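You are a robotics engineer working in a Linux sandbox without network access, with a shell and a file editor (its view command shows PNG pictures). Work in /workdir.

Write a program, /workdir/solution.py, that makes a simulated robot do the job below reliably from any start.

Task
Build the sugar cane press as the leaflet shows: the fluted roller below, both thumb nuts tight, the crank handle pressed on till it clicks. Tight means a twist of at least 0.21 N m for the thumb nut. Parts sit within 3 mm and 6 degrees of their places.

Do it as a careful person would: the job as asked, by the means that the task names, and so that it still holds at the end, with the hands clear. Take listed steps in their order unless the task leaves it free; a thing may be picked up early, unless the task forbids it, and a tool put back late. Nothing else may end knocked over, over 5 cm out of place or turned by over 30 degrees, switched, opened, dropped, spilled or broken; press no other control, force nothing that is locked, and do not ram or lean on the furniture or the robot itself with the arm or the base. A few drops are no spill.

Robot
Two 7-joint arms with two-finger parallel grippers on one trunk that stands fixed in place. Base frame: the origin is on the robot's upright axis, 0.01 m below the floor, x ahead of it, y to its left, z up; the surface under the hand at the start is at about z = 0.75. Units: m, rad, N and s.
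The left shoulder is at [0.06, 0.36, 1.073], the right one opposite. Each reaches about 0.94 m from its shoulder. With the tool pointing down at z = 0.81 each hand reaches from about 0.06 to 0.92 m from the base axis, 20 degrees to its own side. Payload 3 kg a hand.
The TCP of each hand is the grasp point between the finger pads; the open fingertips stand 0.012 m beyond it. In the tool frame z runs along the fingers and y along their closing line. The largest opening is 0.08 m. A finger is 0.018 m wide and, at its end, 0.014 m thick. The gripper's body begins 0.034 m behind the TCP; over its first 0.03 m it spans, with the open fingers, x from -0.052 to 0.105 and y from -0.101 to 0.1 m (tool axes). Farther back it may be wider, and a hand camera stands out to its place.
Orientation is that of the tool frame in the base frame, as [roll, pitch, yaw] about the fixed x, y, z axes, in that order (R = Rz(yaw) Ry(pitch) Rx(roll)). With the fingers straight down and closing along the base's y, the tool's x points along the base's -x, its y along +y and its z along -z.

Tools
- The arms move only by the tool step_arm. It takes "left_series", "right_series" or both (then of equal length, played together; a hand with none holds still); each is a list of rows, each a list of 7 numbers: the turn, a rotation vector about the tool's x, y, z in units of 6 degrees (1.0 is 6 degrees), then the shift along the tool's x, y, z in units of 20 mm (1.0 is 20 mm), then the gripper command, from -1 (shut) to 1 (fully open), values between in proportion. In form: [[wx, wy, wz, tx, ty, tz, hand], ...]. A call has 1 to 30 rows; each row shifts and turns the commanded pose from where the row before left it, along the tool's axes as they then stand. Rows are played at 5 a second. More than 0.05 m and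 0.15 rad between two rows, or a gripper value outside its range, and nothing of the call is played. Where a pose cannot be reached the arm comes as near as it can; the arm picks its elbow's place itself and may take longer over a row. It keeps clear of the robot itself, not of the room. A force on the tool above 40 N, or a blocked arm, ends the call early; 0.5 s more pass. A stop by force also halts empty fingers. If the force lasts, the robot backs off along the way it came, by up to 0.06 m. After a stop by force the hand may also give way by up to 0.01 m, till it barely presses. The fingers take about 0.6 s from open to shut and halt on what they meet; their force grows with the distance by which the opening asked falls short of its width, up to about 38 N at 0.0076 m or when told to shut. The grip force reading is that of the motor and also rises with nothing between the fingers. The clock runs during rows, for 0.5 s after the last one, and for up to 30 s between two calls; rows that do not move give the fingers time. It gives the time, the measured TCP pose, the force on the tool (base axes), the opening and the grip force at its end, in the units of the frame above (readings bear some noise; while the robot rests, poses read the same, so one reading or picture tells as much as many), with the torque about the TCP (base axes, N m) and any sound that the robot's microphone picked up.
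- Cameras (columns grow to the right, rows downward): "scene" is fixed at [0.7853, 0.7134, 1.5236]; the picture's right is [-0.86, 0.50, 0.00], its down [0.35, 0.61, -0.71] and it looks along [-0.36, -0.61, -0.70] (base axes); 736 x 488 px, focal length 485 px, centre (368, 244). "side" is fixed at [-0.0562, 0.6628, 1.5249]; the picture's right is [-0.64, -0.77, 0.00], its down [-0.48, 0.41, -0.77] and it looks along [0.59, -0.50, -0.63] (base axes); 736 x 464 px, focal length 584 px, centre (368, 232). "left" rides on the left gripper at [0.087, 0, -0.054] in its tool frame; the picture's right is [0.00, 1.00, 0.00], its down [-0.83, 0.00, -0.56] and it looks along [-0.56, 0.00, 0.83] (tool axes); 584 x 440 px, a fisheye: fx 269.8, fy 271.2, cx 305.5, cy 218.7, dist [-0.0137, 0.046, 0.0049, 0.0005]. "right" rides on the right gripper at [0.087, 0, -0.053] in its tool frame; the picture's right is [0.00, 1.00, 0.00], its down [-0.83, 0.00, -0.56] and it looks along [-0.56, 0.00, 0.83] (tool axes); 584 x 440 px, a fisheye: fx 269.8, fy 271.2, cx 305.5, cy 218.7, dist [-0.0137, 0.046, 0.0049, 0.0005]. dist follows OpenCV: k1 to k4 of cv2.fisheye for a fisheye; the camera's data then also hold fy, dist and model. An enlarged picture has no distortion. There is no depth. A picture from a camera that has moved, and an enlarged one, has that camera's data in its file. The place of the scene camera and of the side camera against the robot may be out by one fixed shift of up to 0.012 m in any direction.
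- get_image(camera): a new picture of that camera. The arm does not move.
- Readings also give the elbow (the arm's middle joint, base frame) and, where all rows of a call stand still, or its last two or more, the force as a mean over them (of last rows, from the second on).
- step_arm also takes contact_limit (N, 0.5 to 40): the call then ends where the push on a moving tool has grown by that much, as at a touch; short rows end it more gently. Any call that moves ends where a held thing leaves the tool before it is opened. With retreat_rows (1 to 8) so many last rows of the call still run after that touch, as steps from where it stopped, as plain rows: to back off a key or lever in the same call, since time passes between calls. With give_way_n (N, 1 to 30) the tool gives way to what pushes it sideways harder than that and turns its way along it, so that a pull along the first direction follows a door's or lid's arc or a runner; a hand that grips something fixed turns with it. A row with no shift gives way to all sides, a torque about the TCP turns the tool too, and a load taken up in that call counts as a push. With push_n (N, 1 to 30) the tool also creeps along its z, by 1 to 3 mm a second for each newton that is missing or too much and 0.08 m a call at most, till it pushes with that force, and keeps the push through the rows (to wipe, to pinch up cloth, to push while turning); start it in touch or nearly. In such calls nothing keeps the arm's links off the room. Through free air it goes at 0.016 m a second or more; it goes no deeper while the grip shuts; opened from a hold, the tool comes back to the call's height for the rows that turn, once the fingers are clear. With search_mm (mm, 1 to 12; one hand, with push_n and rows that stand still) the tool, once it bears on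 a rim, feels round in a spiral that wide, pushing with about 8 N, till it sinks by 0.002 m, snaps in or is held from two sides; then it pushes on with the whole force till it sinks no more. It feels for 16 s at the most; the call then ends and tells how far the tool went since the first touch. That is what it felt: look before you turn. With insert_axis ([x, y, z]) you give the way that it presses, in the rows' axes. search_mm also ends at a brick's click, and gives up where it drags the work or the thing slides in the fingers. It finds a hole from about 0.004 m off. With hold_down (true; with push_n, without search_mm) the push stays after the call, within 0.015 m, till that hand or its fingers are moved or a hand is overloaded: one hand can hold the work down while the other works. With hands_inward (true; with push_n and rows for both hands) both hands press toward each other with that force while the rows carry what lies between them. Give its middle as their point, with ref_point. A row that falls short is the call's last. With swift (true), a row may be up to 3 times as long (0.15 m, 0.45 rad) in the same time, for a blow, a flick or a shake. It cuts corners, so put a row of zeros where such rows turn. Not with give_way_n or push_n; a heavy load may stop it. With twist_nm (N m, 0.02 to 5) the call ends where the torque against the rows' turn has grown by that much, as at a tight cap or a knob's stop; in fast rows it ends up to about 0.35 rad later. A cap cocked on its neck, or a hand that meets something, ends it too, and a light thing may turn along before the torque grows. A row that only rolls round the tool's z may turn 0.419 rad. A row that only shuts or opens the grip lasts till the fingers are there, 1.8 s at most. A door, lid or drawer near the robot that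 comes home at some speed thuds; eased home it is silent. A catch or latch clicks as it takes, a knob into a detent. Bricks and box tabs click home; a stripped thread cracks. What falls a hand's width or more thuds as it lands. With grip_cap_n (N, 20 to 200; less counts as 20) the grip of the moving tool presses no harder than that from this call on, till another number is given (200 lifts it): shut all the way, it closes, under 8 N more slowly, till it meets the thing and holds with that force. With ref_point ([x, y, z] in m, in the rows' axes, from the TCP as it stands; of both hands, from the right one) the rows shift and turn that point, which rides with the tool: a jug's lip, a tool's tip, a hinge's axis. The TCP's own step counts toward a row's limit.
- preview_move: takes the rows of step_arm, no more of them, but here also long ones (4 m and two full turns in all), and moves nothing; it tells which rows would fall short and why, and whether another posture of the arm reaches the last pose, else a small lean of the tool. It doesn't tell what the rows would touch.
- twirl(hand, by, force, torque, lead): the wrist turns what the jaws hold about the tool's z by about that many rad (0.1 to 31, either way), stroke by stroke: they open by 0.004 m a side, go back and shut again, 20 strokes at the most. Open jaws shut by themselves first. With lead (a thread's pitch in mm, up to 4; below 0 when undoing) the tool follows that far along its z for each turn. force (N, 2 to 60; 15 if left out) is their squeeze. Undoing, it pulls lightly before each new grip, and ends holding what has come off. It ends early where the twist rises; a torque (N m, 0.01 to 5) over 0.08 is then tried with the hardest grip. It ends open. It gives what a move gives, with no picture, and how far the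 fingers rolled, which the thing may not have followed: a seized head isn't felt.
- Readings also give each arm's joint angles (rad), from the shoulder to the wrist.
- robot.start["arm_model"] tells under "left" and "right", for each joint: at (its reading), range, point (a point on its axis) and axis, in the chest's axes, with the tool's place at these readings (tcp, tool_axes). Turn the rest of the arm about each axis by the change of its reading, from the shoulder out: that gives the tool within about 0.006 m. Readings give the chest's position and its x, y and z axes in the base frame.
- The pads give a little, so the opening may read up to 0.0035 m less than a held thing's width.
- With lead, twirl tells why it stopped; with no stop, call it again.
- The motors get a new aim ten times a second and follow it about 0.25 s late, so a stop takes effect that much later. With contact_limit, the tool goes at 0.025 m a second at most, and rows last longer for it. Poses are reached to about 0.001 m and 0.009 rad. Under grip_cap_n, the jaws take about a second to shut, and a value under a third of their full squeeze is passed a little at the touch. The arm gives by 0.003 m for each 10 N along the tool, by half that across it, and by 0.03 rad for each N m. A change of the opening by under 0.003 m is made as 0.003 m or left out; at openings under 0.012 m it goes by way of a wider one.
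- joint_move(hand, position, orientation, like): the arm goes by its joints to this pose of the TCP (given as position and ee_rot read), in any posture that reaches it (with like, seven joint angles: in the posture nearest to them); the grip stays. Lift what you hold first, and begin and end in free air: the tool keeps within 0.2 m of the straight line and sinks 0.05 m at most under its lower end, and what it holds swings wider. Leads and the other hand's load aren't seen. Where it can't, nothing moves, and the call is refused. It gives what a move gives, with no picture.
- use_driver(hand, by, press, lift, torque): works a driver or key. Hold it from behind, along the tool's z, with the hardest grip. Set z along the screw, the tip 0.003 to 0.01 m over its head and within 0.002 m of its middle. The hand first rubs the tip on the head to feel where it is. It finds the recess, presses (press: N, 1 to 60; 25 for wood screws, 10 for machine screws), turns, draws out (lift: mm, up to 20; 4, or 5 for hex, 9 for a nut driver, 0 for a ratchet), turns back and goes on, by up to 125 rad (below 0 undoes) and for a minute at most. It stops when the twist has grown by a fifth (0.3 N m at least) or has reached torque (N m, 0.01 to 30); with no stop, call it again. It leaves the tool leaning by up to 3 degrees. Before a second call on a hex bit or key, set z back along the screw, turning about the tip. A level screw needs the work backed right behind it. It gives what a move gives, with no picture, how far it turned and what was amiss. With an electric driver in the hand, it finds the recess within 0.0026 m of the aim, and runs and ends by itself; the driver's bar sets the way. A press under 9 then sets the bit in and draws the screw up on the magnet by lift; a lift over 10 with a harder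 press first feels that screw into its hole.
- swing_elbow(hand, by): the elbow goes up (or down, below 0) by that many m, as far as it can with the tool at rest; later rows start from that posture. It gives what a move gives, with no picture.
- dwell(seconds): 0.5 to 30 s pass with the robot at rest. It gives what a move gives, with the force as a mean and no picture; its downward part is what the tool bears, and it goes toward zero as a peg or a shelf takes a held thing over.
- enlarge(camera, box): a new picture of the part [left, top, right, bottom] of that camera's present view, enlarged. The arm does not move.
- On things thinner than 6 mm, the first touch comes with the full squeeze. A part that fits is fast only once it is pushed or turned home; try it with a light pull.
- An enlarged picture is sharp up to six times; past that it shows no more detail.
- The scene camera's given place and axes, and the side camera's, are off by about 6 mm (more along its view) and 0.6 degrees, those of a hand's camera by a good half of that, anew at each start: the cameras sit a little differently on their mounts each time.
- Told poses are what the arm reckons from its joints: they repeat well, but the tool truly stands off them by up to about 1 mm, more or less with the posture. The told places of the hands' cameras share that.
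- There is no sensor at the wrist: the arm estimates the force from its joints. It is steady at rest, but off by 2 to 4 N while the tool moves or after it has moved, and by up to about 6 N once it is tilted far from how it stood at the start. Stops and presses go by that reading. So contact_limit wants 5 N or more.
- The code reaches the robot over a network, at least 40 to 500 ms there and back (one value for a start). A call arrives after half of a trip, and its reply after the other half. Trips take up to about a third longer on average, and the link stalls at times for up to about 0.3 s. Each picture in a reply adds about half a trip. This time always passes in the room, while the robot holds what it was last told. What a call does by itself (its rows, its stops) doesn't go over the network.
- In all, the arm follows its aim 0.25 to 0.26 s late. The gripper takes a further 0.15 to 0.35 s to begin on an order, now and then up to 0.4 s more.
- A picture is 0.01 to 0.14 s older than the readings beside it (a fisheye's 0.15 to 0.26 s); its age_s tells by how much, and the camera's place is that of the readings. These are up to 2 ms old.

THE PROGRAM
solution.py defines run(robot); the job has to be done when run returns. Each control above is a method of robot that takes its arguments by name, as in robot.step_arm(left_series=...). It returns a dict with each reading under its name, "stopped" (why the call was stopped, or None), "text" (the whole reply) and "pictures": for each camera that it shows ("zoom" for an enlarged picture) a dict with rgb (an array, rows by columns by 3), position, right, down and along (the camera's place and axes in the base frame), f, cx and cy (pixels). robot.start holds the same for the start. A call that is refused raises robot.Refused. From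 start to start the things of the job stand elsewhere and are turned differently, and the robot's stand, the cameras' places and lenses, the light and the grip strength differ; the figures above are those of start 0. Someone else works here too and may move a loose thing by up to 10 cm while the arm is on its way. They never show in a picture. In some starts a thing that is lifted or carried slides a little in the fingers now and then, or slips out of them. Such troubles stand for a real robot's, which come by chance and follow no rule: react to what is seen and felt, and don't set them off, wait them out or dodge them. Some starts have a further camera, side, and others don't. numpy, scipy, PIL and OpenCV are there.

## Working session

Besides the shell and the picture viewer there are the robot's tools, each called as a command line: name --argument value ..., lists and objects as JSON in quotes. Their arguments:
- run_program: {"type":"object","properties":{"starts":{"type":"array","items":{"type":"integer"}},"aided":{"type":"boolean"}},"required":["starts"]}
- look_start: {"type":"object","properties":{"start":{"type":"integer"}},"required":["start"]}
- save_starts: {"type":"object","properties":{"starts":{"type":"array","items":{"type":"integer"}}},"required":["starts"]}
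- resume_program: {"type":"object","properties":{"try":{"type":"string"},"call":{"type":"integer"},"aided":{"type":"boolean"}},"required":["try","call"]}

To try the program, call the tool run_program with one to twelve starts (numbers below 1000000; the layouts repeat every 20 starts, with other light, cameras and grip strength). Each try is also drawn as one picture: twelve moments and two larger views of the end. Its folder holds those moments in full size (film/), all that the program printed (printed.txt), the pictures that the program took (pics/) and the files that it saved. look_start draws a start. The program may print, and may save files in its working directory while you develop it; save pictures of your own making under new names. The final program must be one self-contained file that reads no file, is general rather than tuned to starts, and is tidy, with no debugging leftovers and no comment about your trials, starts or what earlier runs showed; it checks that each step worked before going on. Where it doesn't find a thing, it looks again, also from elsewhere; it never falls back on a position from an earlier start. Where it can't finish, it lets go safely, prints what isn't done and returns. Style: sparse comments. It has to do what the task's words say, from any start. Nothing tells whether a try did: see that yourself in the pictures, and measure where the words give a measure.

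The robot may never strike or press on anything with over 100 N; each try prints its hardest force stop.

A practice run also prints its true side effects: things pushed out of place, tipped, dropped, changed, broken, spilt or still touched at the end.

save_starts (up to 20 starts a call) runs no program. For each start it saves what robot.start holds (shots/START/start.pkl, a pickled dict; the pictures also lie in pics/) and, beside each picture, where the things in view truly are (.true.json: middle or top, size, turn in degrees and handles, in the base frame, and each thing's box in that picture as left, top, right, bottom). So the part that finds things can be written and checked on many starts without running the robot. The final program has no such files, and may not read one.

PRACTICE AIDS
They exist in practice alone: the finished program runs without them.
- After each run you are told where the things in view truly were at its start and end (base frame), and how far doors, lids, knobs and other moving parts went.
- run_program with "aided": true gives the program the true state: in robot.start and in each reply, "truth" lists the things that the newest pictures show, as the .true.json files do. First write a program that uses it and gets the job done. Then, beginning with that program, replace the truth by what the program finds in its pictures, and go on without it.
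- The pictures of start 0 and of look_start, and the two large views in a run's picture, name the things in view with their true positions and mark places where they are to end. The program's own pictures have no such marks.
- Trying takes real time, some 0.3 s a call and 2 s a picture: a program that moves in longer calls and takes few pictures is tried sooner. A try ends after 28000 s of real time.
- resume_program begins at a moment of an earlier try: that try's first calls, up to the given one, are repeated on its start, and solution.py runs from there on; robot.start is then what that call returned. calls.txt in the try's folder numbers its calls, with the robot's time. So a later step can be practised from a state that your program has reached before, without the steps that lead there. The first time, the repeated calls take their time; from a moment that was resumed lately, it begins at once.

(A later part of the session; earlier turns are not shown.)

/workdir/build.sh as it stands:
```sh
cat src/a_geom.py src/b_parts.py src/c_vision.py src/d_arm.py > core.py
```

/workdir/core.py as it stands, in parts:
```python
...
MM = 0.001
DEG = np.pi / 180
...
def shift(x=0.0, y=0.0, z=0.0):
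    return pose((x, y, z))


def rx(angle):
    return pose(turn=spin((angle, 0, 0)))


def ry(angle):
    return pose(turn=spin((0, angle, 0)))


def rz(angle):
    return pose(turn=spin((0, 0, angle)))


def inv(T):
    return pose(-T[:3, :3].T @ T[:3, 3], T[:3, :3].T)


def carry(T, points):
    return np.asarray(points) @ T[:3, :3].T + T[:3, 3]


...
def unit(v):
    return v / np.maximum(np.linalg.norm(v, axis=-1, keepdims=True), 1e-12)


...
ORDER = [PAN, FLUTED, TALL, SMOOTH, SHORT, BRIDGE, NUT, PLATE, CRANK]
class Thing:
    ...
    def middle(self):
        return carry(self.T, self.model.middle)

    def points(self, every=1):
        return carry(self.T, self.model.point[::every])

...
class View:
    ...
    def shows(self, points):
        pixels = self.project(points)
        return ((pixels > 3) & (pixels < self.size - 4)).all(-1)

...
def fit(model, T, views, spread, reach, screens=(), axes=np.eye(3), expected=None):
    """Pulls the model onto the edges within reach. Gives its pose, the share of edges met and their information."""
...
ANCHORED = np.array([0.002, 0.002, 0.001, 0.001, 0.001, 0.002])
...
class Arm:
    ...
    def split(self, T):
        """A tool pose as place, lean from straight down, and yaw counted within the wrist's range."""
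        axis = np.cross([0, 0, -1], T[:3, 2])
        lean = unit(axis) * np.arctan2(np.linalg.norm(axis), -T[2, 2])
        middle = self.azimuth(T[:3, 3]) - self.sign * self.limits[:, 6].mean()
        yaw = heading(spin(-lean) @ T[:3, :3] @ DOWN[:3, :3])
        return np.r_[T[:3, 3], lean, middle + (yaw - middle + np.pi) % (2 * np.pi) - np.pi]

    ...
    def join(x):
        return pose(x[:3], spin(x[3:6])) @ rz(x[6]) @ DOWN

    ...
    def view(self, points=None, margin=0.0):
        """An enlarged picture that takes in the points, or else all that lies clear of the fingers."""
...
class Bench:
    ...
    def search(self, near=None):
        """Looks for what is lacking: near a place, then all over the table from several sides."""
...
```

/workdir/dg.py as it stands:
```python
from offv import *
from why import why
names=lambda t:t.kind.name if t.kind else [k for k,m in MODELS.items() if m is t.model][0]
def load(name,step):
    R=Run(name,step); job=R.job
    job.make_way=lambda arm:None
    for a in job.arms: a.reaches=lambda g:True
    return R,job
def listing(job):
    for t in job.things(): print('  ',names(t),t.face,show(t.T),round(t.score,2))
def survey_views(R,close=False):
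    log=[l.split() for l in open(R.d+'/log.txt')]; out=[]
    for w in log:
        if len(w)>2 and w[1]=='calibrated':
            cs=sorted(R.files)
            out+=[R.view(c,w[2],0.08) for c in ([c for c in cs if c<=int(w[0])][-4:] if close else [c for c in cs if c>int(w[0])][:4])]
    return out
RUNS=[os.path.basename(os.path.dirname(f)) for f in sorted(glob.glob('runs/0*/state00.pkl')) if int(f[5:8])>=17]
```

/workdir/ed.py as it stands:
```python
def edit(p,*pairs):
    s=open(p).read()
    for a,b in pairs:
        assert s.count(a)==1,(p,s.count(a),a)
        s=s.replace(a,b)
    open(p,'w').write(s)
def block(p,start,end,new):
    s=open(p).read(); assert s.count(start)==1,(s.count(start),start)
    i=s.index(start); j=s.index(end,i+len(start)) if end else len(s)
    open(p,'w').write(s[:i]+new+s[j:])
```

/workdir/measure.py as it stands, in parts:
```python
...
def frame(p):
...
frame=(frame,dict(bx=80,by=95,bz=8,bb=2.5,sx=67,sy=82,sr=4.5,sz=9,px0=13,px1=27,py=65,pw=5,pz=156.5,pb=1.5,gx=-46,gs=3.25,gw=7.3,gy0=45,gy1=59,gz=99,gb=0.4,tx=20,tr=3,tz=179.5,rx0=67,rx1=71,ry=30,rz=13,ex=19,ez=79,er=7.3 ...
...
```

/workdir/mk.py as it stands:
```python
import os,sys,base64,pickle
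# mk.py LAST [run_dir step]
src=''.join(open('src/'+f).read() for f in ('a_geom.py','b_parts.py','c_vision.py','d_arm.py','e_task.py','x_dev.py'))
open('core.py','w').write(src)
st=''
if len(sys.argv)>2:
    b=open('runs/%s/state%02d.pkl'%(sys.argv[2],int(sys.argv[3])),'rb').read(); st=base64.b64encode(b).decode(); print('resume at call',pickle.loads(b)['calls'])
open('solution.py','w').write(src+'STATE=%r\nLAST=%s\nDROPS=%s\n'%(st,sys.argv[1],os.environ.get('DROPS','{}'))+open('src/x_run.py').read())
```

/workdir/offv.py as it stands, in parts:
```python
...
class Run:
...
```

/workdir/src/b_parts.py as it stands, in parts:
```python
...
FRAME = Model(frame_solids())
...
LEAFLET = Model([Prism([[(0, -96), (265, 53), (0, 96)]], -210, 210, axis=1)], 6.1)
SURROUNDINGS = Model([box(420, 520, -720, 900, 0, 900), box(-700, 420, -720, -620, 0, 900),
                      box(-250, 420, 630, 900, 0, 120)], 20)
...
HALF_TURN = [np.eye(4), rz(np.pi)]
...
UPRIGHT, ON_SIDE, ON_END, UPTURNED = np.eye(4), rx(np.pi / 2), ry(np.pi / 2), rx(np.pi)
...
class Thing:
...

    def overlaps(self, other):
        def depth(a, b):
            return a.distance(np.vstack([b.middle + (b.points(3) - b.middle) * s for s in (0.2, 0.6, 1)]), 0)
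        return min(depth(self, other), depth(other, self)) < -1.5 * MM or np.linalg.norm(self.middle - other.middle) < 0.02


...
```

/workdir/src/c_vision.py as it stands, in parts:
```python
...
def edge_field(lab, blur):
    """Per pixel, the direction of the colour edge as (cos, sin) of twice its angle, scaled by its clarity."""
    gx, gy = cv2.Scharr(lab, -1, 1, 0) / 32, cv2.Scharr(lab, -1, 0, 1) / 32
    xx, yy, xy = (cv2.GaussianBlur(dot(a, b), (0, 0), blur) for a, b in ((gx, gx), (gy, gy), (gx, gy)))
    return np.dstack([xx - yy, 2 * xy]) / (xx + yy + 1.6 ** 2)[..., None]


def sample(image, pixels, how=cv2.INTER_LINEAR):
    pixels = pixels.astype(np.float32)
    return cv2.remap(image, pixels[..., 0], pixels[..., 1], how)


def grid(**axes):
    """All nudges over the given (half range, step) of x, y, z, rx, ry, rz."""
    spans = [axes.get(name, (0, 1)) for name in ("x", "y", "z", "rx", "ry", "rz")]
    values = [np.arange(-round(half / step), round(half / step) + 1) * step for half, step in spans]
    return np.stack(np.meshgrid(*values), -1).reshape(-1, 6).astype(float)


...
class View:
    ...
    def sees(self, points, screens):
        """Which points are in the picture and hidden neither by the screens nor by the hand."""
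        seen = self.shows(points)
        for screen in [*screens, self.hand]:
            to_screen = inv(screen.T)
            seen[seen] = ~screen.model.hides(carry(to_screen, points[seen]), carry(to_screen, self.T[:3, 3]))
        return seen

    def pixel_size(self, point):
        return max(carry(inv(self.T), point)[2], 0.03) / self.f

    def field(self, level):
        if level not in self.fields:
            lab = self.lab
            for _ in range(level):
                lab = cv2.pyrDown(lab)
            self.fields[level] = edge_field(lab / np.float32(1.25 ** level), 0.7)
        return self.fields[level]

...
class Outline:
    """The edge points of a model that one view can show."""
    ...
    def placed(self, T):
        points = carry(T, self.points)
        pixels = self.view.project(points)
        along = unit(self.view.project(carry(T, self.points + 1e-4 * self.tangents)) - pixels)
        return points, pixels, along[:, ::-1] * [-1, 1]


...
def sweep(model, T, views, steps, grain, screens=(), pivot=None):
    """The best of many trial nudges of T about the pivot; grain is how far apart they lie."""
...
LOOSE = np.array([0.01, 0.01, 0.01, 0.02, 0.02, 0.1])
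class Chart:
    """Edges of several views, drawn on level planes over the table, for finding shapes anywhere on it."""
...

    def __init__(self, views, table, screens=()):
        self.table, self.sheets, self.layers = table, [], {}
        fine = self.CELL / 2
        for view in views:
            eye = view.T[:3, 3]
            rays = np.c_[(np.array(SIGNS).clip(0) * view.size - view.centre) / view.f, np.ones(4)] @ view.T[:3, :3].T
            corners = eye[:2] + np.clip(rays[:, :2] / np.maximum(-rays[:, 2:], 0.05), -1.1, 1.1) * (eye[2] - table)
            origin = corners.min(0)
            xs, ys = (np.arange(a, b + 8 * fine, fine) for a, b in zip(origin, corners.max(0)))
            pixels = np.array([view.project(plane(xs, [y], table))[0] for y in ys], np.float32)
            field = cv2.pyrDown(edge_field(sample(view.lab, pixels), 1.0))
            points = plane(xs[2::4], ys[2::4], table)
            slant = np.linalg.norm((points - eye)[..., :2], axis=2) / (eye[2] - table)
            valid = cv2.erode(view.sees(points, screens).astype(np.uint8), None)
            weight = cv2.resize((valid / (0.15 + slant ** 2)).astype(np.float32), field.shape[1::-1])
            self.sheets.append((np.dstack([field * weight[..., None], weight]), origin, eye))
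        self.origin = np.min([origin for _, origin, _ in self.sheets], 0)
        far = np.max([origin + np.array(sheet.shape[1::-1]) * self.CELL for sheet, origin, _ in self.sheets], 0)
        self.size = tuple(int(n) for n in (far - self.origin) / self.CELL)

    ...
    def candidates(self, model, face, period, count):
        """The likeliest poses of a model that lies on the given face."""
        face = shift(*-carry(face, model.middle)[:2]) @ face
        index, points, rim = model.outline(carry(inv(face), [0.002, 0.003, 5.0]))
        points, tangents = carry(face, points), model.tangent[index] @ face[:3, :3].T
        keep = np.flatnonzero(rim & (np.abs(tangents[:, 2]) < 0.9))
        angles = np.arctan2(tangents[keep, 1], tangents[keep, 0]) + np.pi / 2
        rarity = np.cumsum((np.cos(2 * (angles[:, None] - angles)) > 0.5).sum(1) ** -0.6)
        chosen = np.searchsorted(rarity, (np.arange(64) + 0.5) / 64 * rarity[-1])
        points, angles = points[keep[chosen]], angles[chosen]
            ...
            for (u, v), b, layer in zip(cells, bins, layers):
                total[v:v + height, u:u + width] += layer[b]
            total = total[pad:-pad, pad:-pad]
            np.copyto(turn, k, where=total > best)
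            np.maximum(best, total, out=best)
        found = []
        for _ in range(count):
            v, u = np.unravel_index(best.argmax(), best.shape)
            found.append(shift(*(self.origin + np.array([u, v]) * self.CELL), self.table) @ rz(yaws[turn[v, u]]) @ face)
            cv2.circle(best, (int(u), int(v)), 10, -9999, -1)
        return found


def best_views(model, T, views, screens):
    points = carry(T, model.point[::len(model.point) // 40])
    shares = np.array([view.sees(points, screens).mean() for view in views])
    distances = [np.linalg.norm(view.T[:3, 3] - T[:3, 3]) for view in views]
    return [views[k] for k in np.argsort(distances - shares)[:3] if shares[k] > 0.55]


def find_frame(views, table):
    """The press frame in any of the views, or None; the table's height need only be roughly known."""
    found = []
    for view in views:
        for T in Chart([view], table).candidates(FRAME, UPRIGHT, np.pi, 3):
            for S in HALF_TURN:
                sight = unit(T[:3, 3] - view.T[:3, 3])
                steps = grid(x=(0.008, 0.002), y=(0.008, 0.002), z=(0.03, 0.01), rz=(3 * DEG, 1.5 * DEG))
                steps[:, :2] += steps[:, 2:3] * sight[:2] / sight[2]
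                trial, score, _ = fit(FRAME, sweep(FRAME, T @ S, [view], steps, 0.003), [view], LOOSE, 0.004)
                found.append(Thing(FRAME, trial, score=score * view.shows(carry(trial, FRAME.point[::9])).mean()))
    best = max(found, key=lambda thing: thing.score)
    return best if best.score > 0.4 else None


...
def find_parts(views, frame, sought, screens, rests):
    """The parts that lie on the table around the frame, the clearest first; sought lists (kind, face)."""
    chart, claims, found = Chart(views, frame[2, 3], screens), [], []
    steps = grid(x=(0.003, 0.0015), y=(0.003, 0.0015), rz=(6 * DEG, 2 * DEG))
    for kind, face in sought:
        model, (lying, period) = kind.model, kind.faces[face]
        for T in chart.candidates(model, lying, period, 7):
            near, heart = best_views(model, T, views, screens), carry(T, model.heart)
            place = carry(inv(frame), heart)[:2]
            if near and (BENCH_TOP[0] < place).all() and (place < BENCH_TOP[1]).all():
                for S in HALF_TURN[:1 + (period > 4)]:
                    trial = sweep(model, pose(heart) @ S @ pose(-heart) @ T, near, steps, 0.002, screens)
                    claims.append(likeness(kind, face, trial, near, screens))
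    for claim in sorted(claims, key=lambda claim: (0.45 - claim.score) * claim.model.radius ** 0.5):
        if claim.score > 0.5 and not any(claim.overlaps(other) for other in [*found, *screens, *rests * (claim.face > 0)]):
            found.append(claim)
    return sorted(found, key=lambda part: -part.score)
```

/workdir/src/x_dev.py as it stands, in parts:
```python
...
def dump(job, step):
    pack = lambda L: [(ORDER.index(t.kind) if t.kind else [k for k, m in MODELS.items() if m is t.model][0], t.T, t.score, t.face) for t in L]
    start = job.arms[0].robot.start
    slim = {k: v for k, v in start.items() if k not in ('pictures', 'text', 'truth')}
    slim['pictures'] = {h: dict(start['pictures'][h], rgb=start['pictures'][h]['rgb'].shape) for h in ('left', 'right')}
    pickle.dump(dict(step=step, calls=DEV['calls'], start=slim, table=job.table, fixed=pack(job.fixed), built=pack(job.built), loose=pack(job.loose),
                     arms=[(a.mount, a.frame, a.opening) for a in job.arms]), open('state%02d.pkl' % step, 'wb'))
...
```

```bash
cd /workdir && sed -n 1,246p src/a_geom.py
```

```text
"""Builds the sugar cane press in the leaflet's order, guided by edge models of its parts."""
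import contextlib
import dataclasses
import functools
import heapq
import itertools

import cv2
import numpy as np
from scipy.ndimage import maximum_filter1d
from scipy.optimize import least_squares
from scipy.spatial.transform import Rotation

MM = 0.001
DEG = np.pi / 180


# ---------------------------------------------------------------- poses

def spin(vector):
    return Rotation.from_rotvec(vector).as_matrix()


def spin_of(matrix):
    return Rotation.from_matrix(matrix).as_rotvec()


def pose(position=(0, 0, 0), turn=np.eye(3)):
    T = np.eye(4)
    T[:3, :3], T[:3, 3] = turn, position
    return T


def shift(x=0.0, y=0.0, z=0.0):
    return pose((x, y, z))


def rx(angle):
    return pose(turn=spin((angle, 0, 0)))


def ry(angle):
    return pose(turn=spin((0, angle, 0)))


def rz(angle):
    return pose(turn=spin((0, 0, angle)))


def inv(T):
    return pose(-T[:3, :3].T @ T[:3, 3], T[:3, :3].T)


def carry(T, points):
    return np.asarray(points) @ T[:3, :3].T + T[:3, 3]


def nudged(T, step):
    """T shifted by step[:3] and turned by step[3:] about its own origin, both in the outer axes."""
    return pose(T[:3, 3] + step[:3], spin(step[3:]) @ T[:3, :3])


def offset(A, B):
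    """The nudge that takes A to B."""
    return np.r_[B[:3, 3] - A[:3, 3], spin_of(B[:3, :3] @ A[:3, :3].T)]


def apart(A, B):
    step = offset(A, B)
    return np.linalg.norm(step[:3]), np.linalg.norm(step[3:])


def heading(T):
    return np.arctan2(T[1, 0], T[0, 0])


def levelled(T):
    return pose(T[:3, 3]) @ rz(heading(T))


def unit(v):
    return v / np.maximum(np.linalg.norm(v, axis=-1, keepdims=True), 1e-12)


def dot(a, b):
    return np.einsum("...i,...i->...", a, b)


UP = np.array([0, 0, 1.0])
DOWN = ry(np.pi)


# ---------------------------------------------------------------- solid models

class Prism:
    """Outlines (mm; holes run clockwise) drawn out along one axis."""

    def __init__(self, loops, lo, hi, axis=2, bevel=0.0):
        self.loops = [np.asarray(loop, float) * MM for loop in loops]
        self.lo, self.hi = sorted((lo * MM, hi * MM))
        self.bevel = bevel * MM
        self.order = [(axis + 1) % 3, (axis + 2) % 3, axis]
        self.corner = np.vstack(self.loops)
        self.side = np.vstack([np.roll(loop, -1, 0) - loop for loop in self.loops])
        self.least, self.most = self.corner.min(0), self.corner.max(0)

    def edges(self, spacing):
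        """Rows of point, tangent, the two faces' normals, smoothness and bevel."""
        rows, up, back = [], np.array([0, 0, 1.0]), np.argsort(self.order)

        def add(a, b, at, n1, n2, smooth):
            for t in at:
                vectors = (a + t * (b - a), unit(b - a), n1, n2)
                rows.append(np.r_[np.concatenate([v[back] for v in vectors]), smooth, self.bevel * (not smooth)])

        def spread(length):
            n = max(1, round(length / spacing))
            return (np.arange(n) + 0.5) / n

        for loop in self.loops:
            sides = np.roll(loop, -1, 0) - loop
            normals = unit(np.c_[sides[:, 1], -sides[:, 0], 0 * sides[:, 0]])
            for i, (a, side, normal) in enumerate(zip(loop, sides, normals)):
                length = np.linalg.norm(side)
                smooth = normal @ normals[i - 1] > 0.9
                if not smooth or i % max(1, round(spacing / length)) == 0:
                    for z, cap in ((self.lo, -up), (self.hi, up)):
                        add(np.r_[a, z], np.r_[a + side, z], spread(length), normal, cap, False)
                if sides[i - 1] @ normal[:2] > 0:
                    add(np.r_[a, self.lo], np.r_[a, self.hi], spread(self.hi - self.lo), normal, normals[i - 1], smooth)
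        return np.array(rows)

    def crossings(self, start, way):
        gap = self.corner - start[:, None]
        det = way[:, None, 0] * self.side[:, 1] - way[:, None, 1] * self.side[:, 0] + 1e-20
        t = (gap[..., 0] * self.side[:, 1] - gap[..., 1] * self.side[:, 0]) / det
        s = (gap[..., 0] * way[:, None, 1] - gap[..., 1] * way[:, None, 0]) / det
        return ((t > 0) & (t < 1) & (s >= 0) & (s < 1)).sum(1)

    def encloses(self, flat):
        return self.crossings(flat, np.tile([1.0, 0.37], (len(flat), 1))) % 2 == 1

    def blocks(self, a, b):
        """Whether each segment from a to b passes through the solid."""
        way = (b - a)[:, self.order]
        a = a[:, self.order]
        ends = (np.array([[self.lo], [self.hi]]) - a[:, 2]) / (way[:, 2] + 1e-15)
        t0, t1 = np.maximum(ends.min(0), 0), np.minimum(ends.max(0), 1)
        p, q = a[:, :2] + t0[:, None] * way[:, :2], a[:, :2] + t1[:, None] * way[:, :2]
        hit = (t0 < t1) & (np.maximum(p, q) > self.least).all(1) & (np.minimum(p, q) < self.most).all(1)
        if hit.any():
            hit[hit] = (self.crossings(p[hit], (q - p)[hit]) > 0) | self.encloses(p[hit])
        return hit

    def distance(self, points, reach):
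        """The least distance of the points from the solid (below 0 inside), or reach if that is less."""
        p = points[:, self.order]
        along = np.maximum(self.lo - p[:, 2], p[:, 2] - self.hi)
        near = (along < reach) & (np.maximum(self.least - p[:, :2], p[:, :2] - self.most).max(1) < reach)
        if not near.any():
            return reach
        flat, along = p[near, :2], along[near]
        gap = flat[:, None] - self.corner
        t = np.clip(dot(gap, self.side) / dot(self.side, self.side), 0, 1)
        across = np.linalg.norm(gap - t[..., None] * self.side, axis=2).min(1) * (1 - 2 * self.encloses(flat))
        outside = np.hypot(np.maximum(along, 0), np.maximum(across, 0))
        return min(reach, (outside + np.minimum(np.maximum(along, across), 0)).min())


def arc(u, v, radius, start=0.0, end=352.5, step=7.5):
    angles = np.linspace(start, end, round(abs(end - start) / step) + 1) * DEG
    return list(zip(u + radius * np.cos(angles), v + radius * np.sin(angles)))


def rect(u0, u1, v0, v1):
    (u0, u1), (v0, v1) = sorted((u0, u1)), sorted((v0, v1))
    return [(u0, v0), (u1, v0), (u1, v1), (u0, v1)]


def rounded(u, v, radius):
    corners = ((1, 1), (-1, 1), (-1, -1), (1, -1))
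    return [p for k, (a, b) in enumerate(corners)
            for p in arc(a * (u - radius), b * (v - radius), radius, 90 * k, 90 * k + 90, 15)]


def box(x0, x1, y0, y1, z0, z1, bevel=0.0):
    return Prism([rect(x0, x1, y0, y1)], z0, z1, bevel=bevel)


def disc(x, y, radius, z0, z1, bevel=0.0):
    return Prism([arc(x, y, radius)], z0, z1, bevel=bevel)


def shaft(radius, y0, y1, x=0.0, bevel=0.0):
    return Prism([arc(0, x, radius)], y0, y1, axis=1, bevel=bevel)


class Model:
    """A union of prisms, with points along its edges; the true edges may stray from these by rough (mm)."""

    def __init__(self, solids, spacing=2.03, rough=0.3):
        self.solids, self.shells, self.rough = solids, [], rough * MM
        rows = []
        for solid in solids:
            edges = solid.edges(spacing * MM)
            point, n1, n2 = edges[:, :3], edges[:, 6:9], edges[:, 9:12]
            self.shells.append(point)
            buried = np.zeros(len(edges), bool)
            for probe in (point + (n1 - 0.5 * n2) * 0.2 * MM, point + (n2 - 0.5 * n1) * 0.2 * MM):
                for other in solids:
                    if other is not solid:
                        buried |= other.blocks(probe, probe + 1e-7)
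            rows.append(edges[~buried])
        rows = np.vstack(rows)
        self.point, self.tangent, self.n1, self.n2 = (rows[:, k:k + 3] for k in (0, 3, 6, 9))
        self.smooth, self.bevel = rows[:, 12] > 0, rows[:, 13:]
        self.middle = (self.point.min(0) + self.point.max(0)) / 2
        self.heart = (self.shells[0].min(0) + self.shells[0].max(0)) / 2
        self.radius = np.linalg.norm(self.point - self.middle, axis=1).max()

    def hides(self, points, eye):
        hidden = np.zeros(len(points), bool)
        for solid in self.solids:
            hidden[~hidden] = solid.blocks(points[~hidden], eye[None])
        return hidden

    def outline(self, eye):
        """Index, place and is-a-silhouette of the edge points that can be seen from eye."""
        sight = unit(eye - self.point)
        f1, f2 = dot(self.n1, sight), dot(self.n2, sight)
        rim = (f1 > 0) != (f2 > 0)
        index = np.flatnonzero(rim | (~self.smooth & (np.minimum(f1, f2) > 0.06)))
        both = self.n1[index] + self.n2[index]
        free = ~self.hides(self.point[index] + both * 0.05 * MM, eye)
        index, both = index[free], both[free]
        out = unit(np.cross(self.tangent[index], sight[index]))
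        out = np.where(rim[index, None], out * np.sign(dot(out, both))[:, None], unit(both))
        return index, self.point[index] + self.bevel[index] * (out - both), rim[index]

    def distance(self, points, reach):
        points = points[np.linalg.norm(points - self.middle, axis=1) < self.radius + max(reach, 0)]
        for solid in self.solids if len(points) else ():
            reach = solid.distance(points, reach)
        return reach
```

```bash
cd /workdir && cp -r src src_v3 && f=$(ls runs/030_start123/pics/*zoom.json | head -1); cat $f | tr -d ' \n' | cut -c1-400; echo; python3 -c "
import cv2,glob; print(cv2.imread(sorted(glob.glob('runs/030_start123/pics/*zoom.png'))[40]).shape)"; nproc; free -g | head -2
cat > cases.py <<'E'
from dg import *
STEPS=[(k,s) for k in ORDER for s in k.seats]
def best_hand(R,c):
    job=R.job; best=None
    for h in ('right','left'):
        v=R.view(c,h,0.08); sc=0
        for t in [job.frame,*job.loose]:
            if v.shows(t.points(9)).mean()>0.3: sc+=fit(t.model,t.T,[v],ANCHORED/8,0.001,[x for x in [job.frame] if x is not t])[1]
        if best is None or sc>best[0]: best=(sc,h)
    return best[1]
def collect(pattern,n=2):
    out=[]
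    for d in sorted(glob.glob('runs/'+pattern)):
        L=[l.split() for l in open(d+'/log.txt')]
        for i,w in enumerate(L):
            if w[1:2]==['STEP']: step=int(w[2])
            if w[1:2]==['plan']: grasp=np.array(re.findall(r'-?\d+',' '.join(w).split('[')[1])[:2],float)*MM
            if w[1:2]==['CHAOS']:
                R=Run(d[5:],step); c=int(w[0]); cs=[x for x in sorted(R.files) if c<x<c+6*n+2][:n]
                tr=[' '.join(x) for x in L[i:i+7] if x[1:2]==['TRUE']]
                if len(cs)==n and tr and not any(x[1:2]==['carry'] for x in L[i:i+3]):
                    out.append(dict(run=d[5:],step=step,call=c,views=[(x,best_hand(R,x)) for x in cs],grasp=grasp,
                        true=[(np.array(eval(re.search(r'\(.*\)',t)[0])),int(t.split()[-1])) for t in tr]))
    return out
def open_case(c):
    R,job=load(c['run'],c['step']); kind=STEPS[c['step']][0]
    mine=[p for p in job.loose if p.kind is kind]
    if mine: job.loose.remove(min(mine,key=lambda p:np.linalg.norm(p.middle[:2]-c['grasp'])))
    return R,job,kind,[R.view(x,h,0.08) for x,h in c['views']]
if __name__=='__main__':
    C=collect(sys.argv[1],int(sys.argv[3])); pickle.dump(C,open(sys.argv[2],'wb')); print(len(C))
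E
python3 mk.py 12; time python3 cases.py '030_*' cases30.pkl 2
```

```text
{"position":[0.5499,-0.0999,1.2101],"right":[-0.4643,0.8857,-0.0019],"down":[0.8557,0.4491,0.2572],"along":[0.2287,0.1177,-0.9664],"f":470.1,"cx":291.8,"cy":448.0,"age_s":0.212}

(584, 584, 3)
2
               total        used        free      shared  buff/cache   available
Mem:               3           0           3           0           0           3
45
real	0m19.133s
user	0m18.575s
sys	0m0.844s
```

```bash
cd /workdir && python3 - <<'E'
from ed import *
edit('src/c_vision.py',
('''    def pixel_size(self, point):
''','''    def unexplained(self, things):
        """A mask without the edges of the things."""
        mask = np.ones(self.lab.shape[:2], np.float32)
        for thing in things:
            for u, v in Outline(thing.model, thing.T, self, most=9000).placed(thing.T)[1].round().astype(int):
                mask[v - 1:v + 2, u - 1:u + 2] = 0
        return mask

    def pixel_size(self, point):
'''),
('def __init__(self, views, table, screens=()):','def __init__(self, views, table, screens=(), known=()):'),
('field = cv2.pyrDown(edge_field(sample(view.lab, pixels), 1.0))','field = cv2.pyrDown(edge_field(sample(view.lab, pixels), 1.0) * sample(view.unexplained(known), pixels)[..., None])'),
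('"""The likeliest poses of a model that lies on the given face."""','"""The likeliest places of a model that lies on the given face."""'),
('''            found.append(shift(*(self.origin + np.array([u, v]) * self.CELL), self.table) @ rz(yaws[turn[v, u]]) @ face)
''','''            T = shift(*(self.origin + np.array([u, v]) * self.CELL), self.table) @ rz(yaws[turn[v, u]]) @ face
            found.append(Thing(model, T, score=best[v, u] / 6400))
'''),
('''        for T in Chart([view], table).candidates(FRAME, UPRIGHT, np.pi, 3):
            for S in HALF_TURN:
                sight = unit(T[:3, 3] - view.T[:3, 3])
                steps = grid(x=(0.008, 0.002), y=(0.008, 0.002), z=(0.03, 0.01), rz=(3 * DEG, 1.5 * DEG))
                steps[:, :2] += steps[:, 2:3] * sight[:2] / sight[2]
                trial, score, _ = fit(FRAME, sweep(FRAME, T @ S, [view], steps, 0.003), [view], LOOSE, 0.004)
''','''        for guess in Chart([view], table).candidates(FRAME, UPRIGHT, np.pi, 3):
            for S in HALF_TURN:
                steps = grid(x=(0.008, 0.002), y=(0.008, 0.002), z=(0.03, 0.01), rz=(3 * DEG, 1.5 * DEG))
                trial = sweep(FRAME, guess.T @ S, [view], view.along_sight(guess.T[:3, 3], steps), 0.003)
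                trial, score, _ = fit(FRAME, trial, [view], LOOSE, 0.004)
'''),
('''    def field(self, level):
''','''    def along_sight(self, point, steps):
        """The nudges with their rise turned into the line of sight."""
        sight = point - self.T[:3, 3]
        return steps + steps[:, 2:3] * np.r_[sight[:2] / sight[2], 0, 0, 0, 0]

    def field(self, level):
'''),
('''        for T in chart.candidates(model, lying, period, 7):
''','''        for T in (guess.T for guess in chart.candidates(model, lying, period, 7)):
'''))
open('src/c_vision.py','a').write('''
def home_in(model, T, views, screens):
    """The best fit within some 20 degrees of T, and its score."""
    scatter = np.random.default_rng(0).normal(size=(6, 900, 6)) * np.linspace(0, 1, 900)[:, None] ** 0.3
    lean = min(0.008 / model.radius, 12 * DEG)
    for k, steps in enumerate(scatter * [0.002, 0.002, 0.005, lean, lean, 0.3 * lean]):
        T = sweep(model, T, views, steps * 0.8 ** k, 0.004 * 0.8 ** k, screens)
    return fit(model, T, views, LOOSE, 0.002, screens)[:2]


def find_tumbled(kind, views, table, things, lifts=(0.004,)):
    """The likeliest part of this kind, also if it leans on or lies on the things."""
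    model, found, guesses = kind.model, [], []
    lean = np.arcsin(min(0.5, 0.02 / model.radius))
    for view, lift in itertools.product(views, lifts):
        chart = Chart([view], table + lift, [thing for thing in things if thing.model is LEAFLET], things)
        for (lying, period), turn in itertools.product(kind.faces[bool(kind.rest):], (UPRIGHT, rx(lean), rx(-lean), ry(lean), ry(-lean))):
            lying = shift(z=-carry(turn @ lying, model.point)[:, 2].min()) @ turn @ lying
            guesses += [(guess, view) for guess in chart.candidates(model, lying, max(period, np.pi / 2), 2)]
    for guess, view in sorted(guesses, key=lambda pair: -pair[0].score)[:14]:
        heart = carry(guess.T, model.heart)
        steps = grid(x=(0.003, 0.0015), y=(0.003, 0.0015), z=(0.021, 0.003), rz=(4 * DEG, 4 * DEG)) + [0, 0, 0.012, 0, 0, 0]
        near = best_views(model, guess.T, views, things, 0.3)
        T, score = home_in(model, sweep(model, guess.T, near, view.along_sight(heart, steps), 0.003, things), near, things)
        part = Thing(model, T, kind, score)
        part.seed = guess.score  #dev
        if len(near) > 1 and part.points()[:, 2].min() > table - 3 * MM and not any(part.overlaps(thing, 3 * MM) for thing in things):
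            found.append(part)
    return sorted(found, key=lambda part: -part.score)

''')
edit('src/b_parts.py',('def overlaps(self, other):','def overlaps(self, other, slack=1.5 * MM):'),('< -1.5 * MM or np.linalg.norm(self.middle - other.middle) < 0.02','< -slack or np.linalg.norm(self.middle - other.middle) < 0.018'))
E
cat > t12.py <<'E'
from cases import *
C=pickle.load(open(sys.argv[1],'rb'))
for c in C[int(sys.argv[2])::2]:
    R,job,kind,V=open_case(c); t=time.time()
    things=[x for x in job.things() if x.model is not SURROUNDINGS]
    F=find_tumbled(kind,V,job.table,things)
    err=lambda p:min((np.linalg.norm(carry(inv(job.frame.T),p.middle)/MM-q),t) for q,t in c['true'])
    f=lambda p:'%.2f(s%.2f e%d t%d/%d)'%(p.score,p.seed,err(p)[0],np.arccos(p.T[2,2])/DEG,err(p)[1])
    vis=max(min(v.sees(carry(job.frame.T,q*MM)[None],[job.frame])[0] for v in V) for q,_ in c['true'])
    print(c['run'][9:],c['call'],kind.name[:5],'%.0fs'%(time.time()-t),'' if vis else 'hidden',*[f(p) for p in F[:1]],'|',*[f(p) for p in F[1:] if (err(p)[0]<6)!=(err(F[0])[0]<6)][:1],flush=True)
E
python3 mk.py 12; export OMP_NUM_THREADS=1 OPENBLAS_NUM_THREADS=1; (python3 t12.py cases30.pkl 0 > o1.txt 2>&1 & python3 t12.py cases30.pkl 1 > o2.txt 2>&1; wait); sort -k1,1n -k2,2n o1.txt o2.txt
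```

```text
    F=find_tumbled(kind,V,job.table,things)
    F=find_tumbled(kind,V,job.table,things)
    near = best_views(model, guess.T, views, things, 0.3)
    near = best_views(model, guess.T, views, things, 0.3)
  File "/workdir/core.py", line 848, in find_tumbled
  File "/workdir/core.py", line 848, in find_tumbled
  File "/workdir/t12.py", line 6, in <module>
  File "/workdir/t12.py", line 6, in <module>
Traceback (most recent call last):
Traceback (most recent call last):
TypeError: best_views() takes 4 positional arguments but 5 were given
TypeError: best_views() takes 4 positional arguments but 5 were given
```

```bash
cd /workdir && python3 - <<'E'
from ed import *
edit('src/c_vision.py',('def best_views(model, T, views, screens):','def best_views(model, T, views, screens, share=0.55):'),('if shares[k] > 0.55]','if shares[k] > share]'))
E
cat > par.sh <<'E'
export OMP_NUM_THREADS=1 OPENBLAS_NUM_THREADS=1
python3 mk.py 12; (python3 $1 $2 0 $3 > o1.txt 2>&1 & python3 $1 $2 1 $3 > o2.txt 2>&1; wait); sort -k1,1n -k2,2n o1.txt o2.txt | cut -c1-200
E
bash par.sh t12.py cases30.pkl
```

```text
120 65 juice 5s  0.96(s0.67 e1 t3/4) |
120 422 flute 7s  |
120 864 tall  3s hidden |
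121 67 juice 4s  0.94(s0.50 e1 t4/3) |
121 225 flute 6s  |
121 581 tall  5s  0.82(s0.34 e1 t0/0) | 0.28(s0.34 e20 t4/0)
121 705 tall  5s  0.80(s0.42 e1 t59/59) | 0.52(s0.54 e9 t93/59)
123 66 juice 5s  0.98(s0.49 e1 t3/3) |
123 588 flute 7s  0.66(s0.40 e3 t2/90) | 0.57(s0.32 e34 t9/90)
123 899 tall  5s  0.83(s0.35 e190 t96/0) | 0.83(s0.51 e0 t0/0)
123 962 tall  5s  0.81(s0.76 e1 t89/90) | 0.72(s0.43 e70 t72/90)
123 1153 smoot 5s  0.69(s0.33 e99 t0/90) |
123 1203 short 4s  0.74(s0.43 e1 t179/180) |
123 1785 top b 5s  0.83(s0.51 e0 t0/0) |
124 65 juice 5s  |
124 690 flute 7s  0.67(s0.36 e0 t10/90) | 0.58(s0.37 e34 t23/90)
124 1249 tall  5s  0.76(s0.54 e0 t0/0) | 0.50(s0.37 e54 t86/0)
124 1439 tall  5s  0.90(s0.70 e1 t90/90) | 0.32(s0.53 e32 t31/90)
127 65 juice 5s  0.29(s0.30 e339 t27/5) |
127 531 flute 6s  |
127 1004 tall  5s  0.87(s0.45 e0 t89/90) | 0.32(s0.37 e33 t29/90)
128 64 juice 5s  0.96(s0.66 e0 t11/11) |
128 613 tall  6s  0.89(s0.64 e1 t90/90) | 0.42(s0.37 e14 t89/90)
128 810 smoot 5s  0.81(s0.46 e1 t24/90) | 0.28(s0.34 e285 t10/90)
128 884 short 6s  0.81(s0.50 e1 t1/0) | 0.43(s0.57 e9 t58/0)
128 938 short 6s  0.82(s0.37 e2 t0/0) | 0.39(s0.43 e14 t78/0)
128 991 top b 4s hidden |
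133 112 flute 7s  0.68(s0.41 e1 t16/90) |
133 174 tall  3s  0.80(s0.42 e2 t0/0) |
133 354 smoot 5s  0.74(s0.41 e1 t35/90) |
133 418 short 5s  0.77(s0.45 e1 t0/0) |
133 483 short 6s  0.77(s0.51 e1 t1/0) | 0.26(s0.44 e8 t104/0)
133 574 top b 5s  0.73(s0.28 e18 t0/180) |
135 65 juice 5s  |
135 582 flute 7s  0.71(s0.45 e2 t10/90) | 0.56(s0.46 e34 t21/90)
135 661 tall  5s  0.83(s0.42 e1 t0/0) | 0.29(s0.41 e14 t59/0)
135 829 smoot 5s  |
135 1205 short 6s  0.80(s0.47 e1 t1/0) | 0.33(s0.44 e17 t94/0)
135 1268 short 5s  0.76(s0.67 e1 t0/0) | 0.47(s0.48 e143 t88/0)
135 1322 top b 5s  0.92(s0.34 e1 t4/4) |
136 114 flute 7s  0.58(s0.29 e1 t5/90) | 0.52(s0.33 e33 t14/90)
136 601 tall  5s  0.69(s0.40 e13 t89/90) | 0.64(s0.34 e5 t89/90)
138 65 juice 5s  0.93(s0.37 e3 t25/26) | 0.54(s0.48 e17 t25/26)
138 625 flute 6s  |
138 1466 tall  5s  0.79(s0.67 e4 t89/90) | 0.39(s0.47 e135 t87/90)
```

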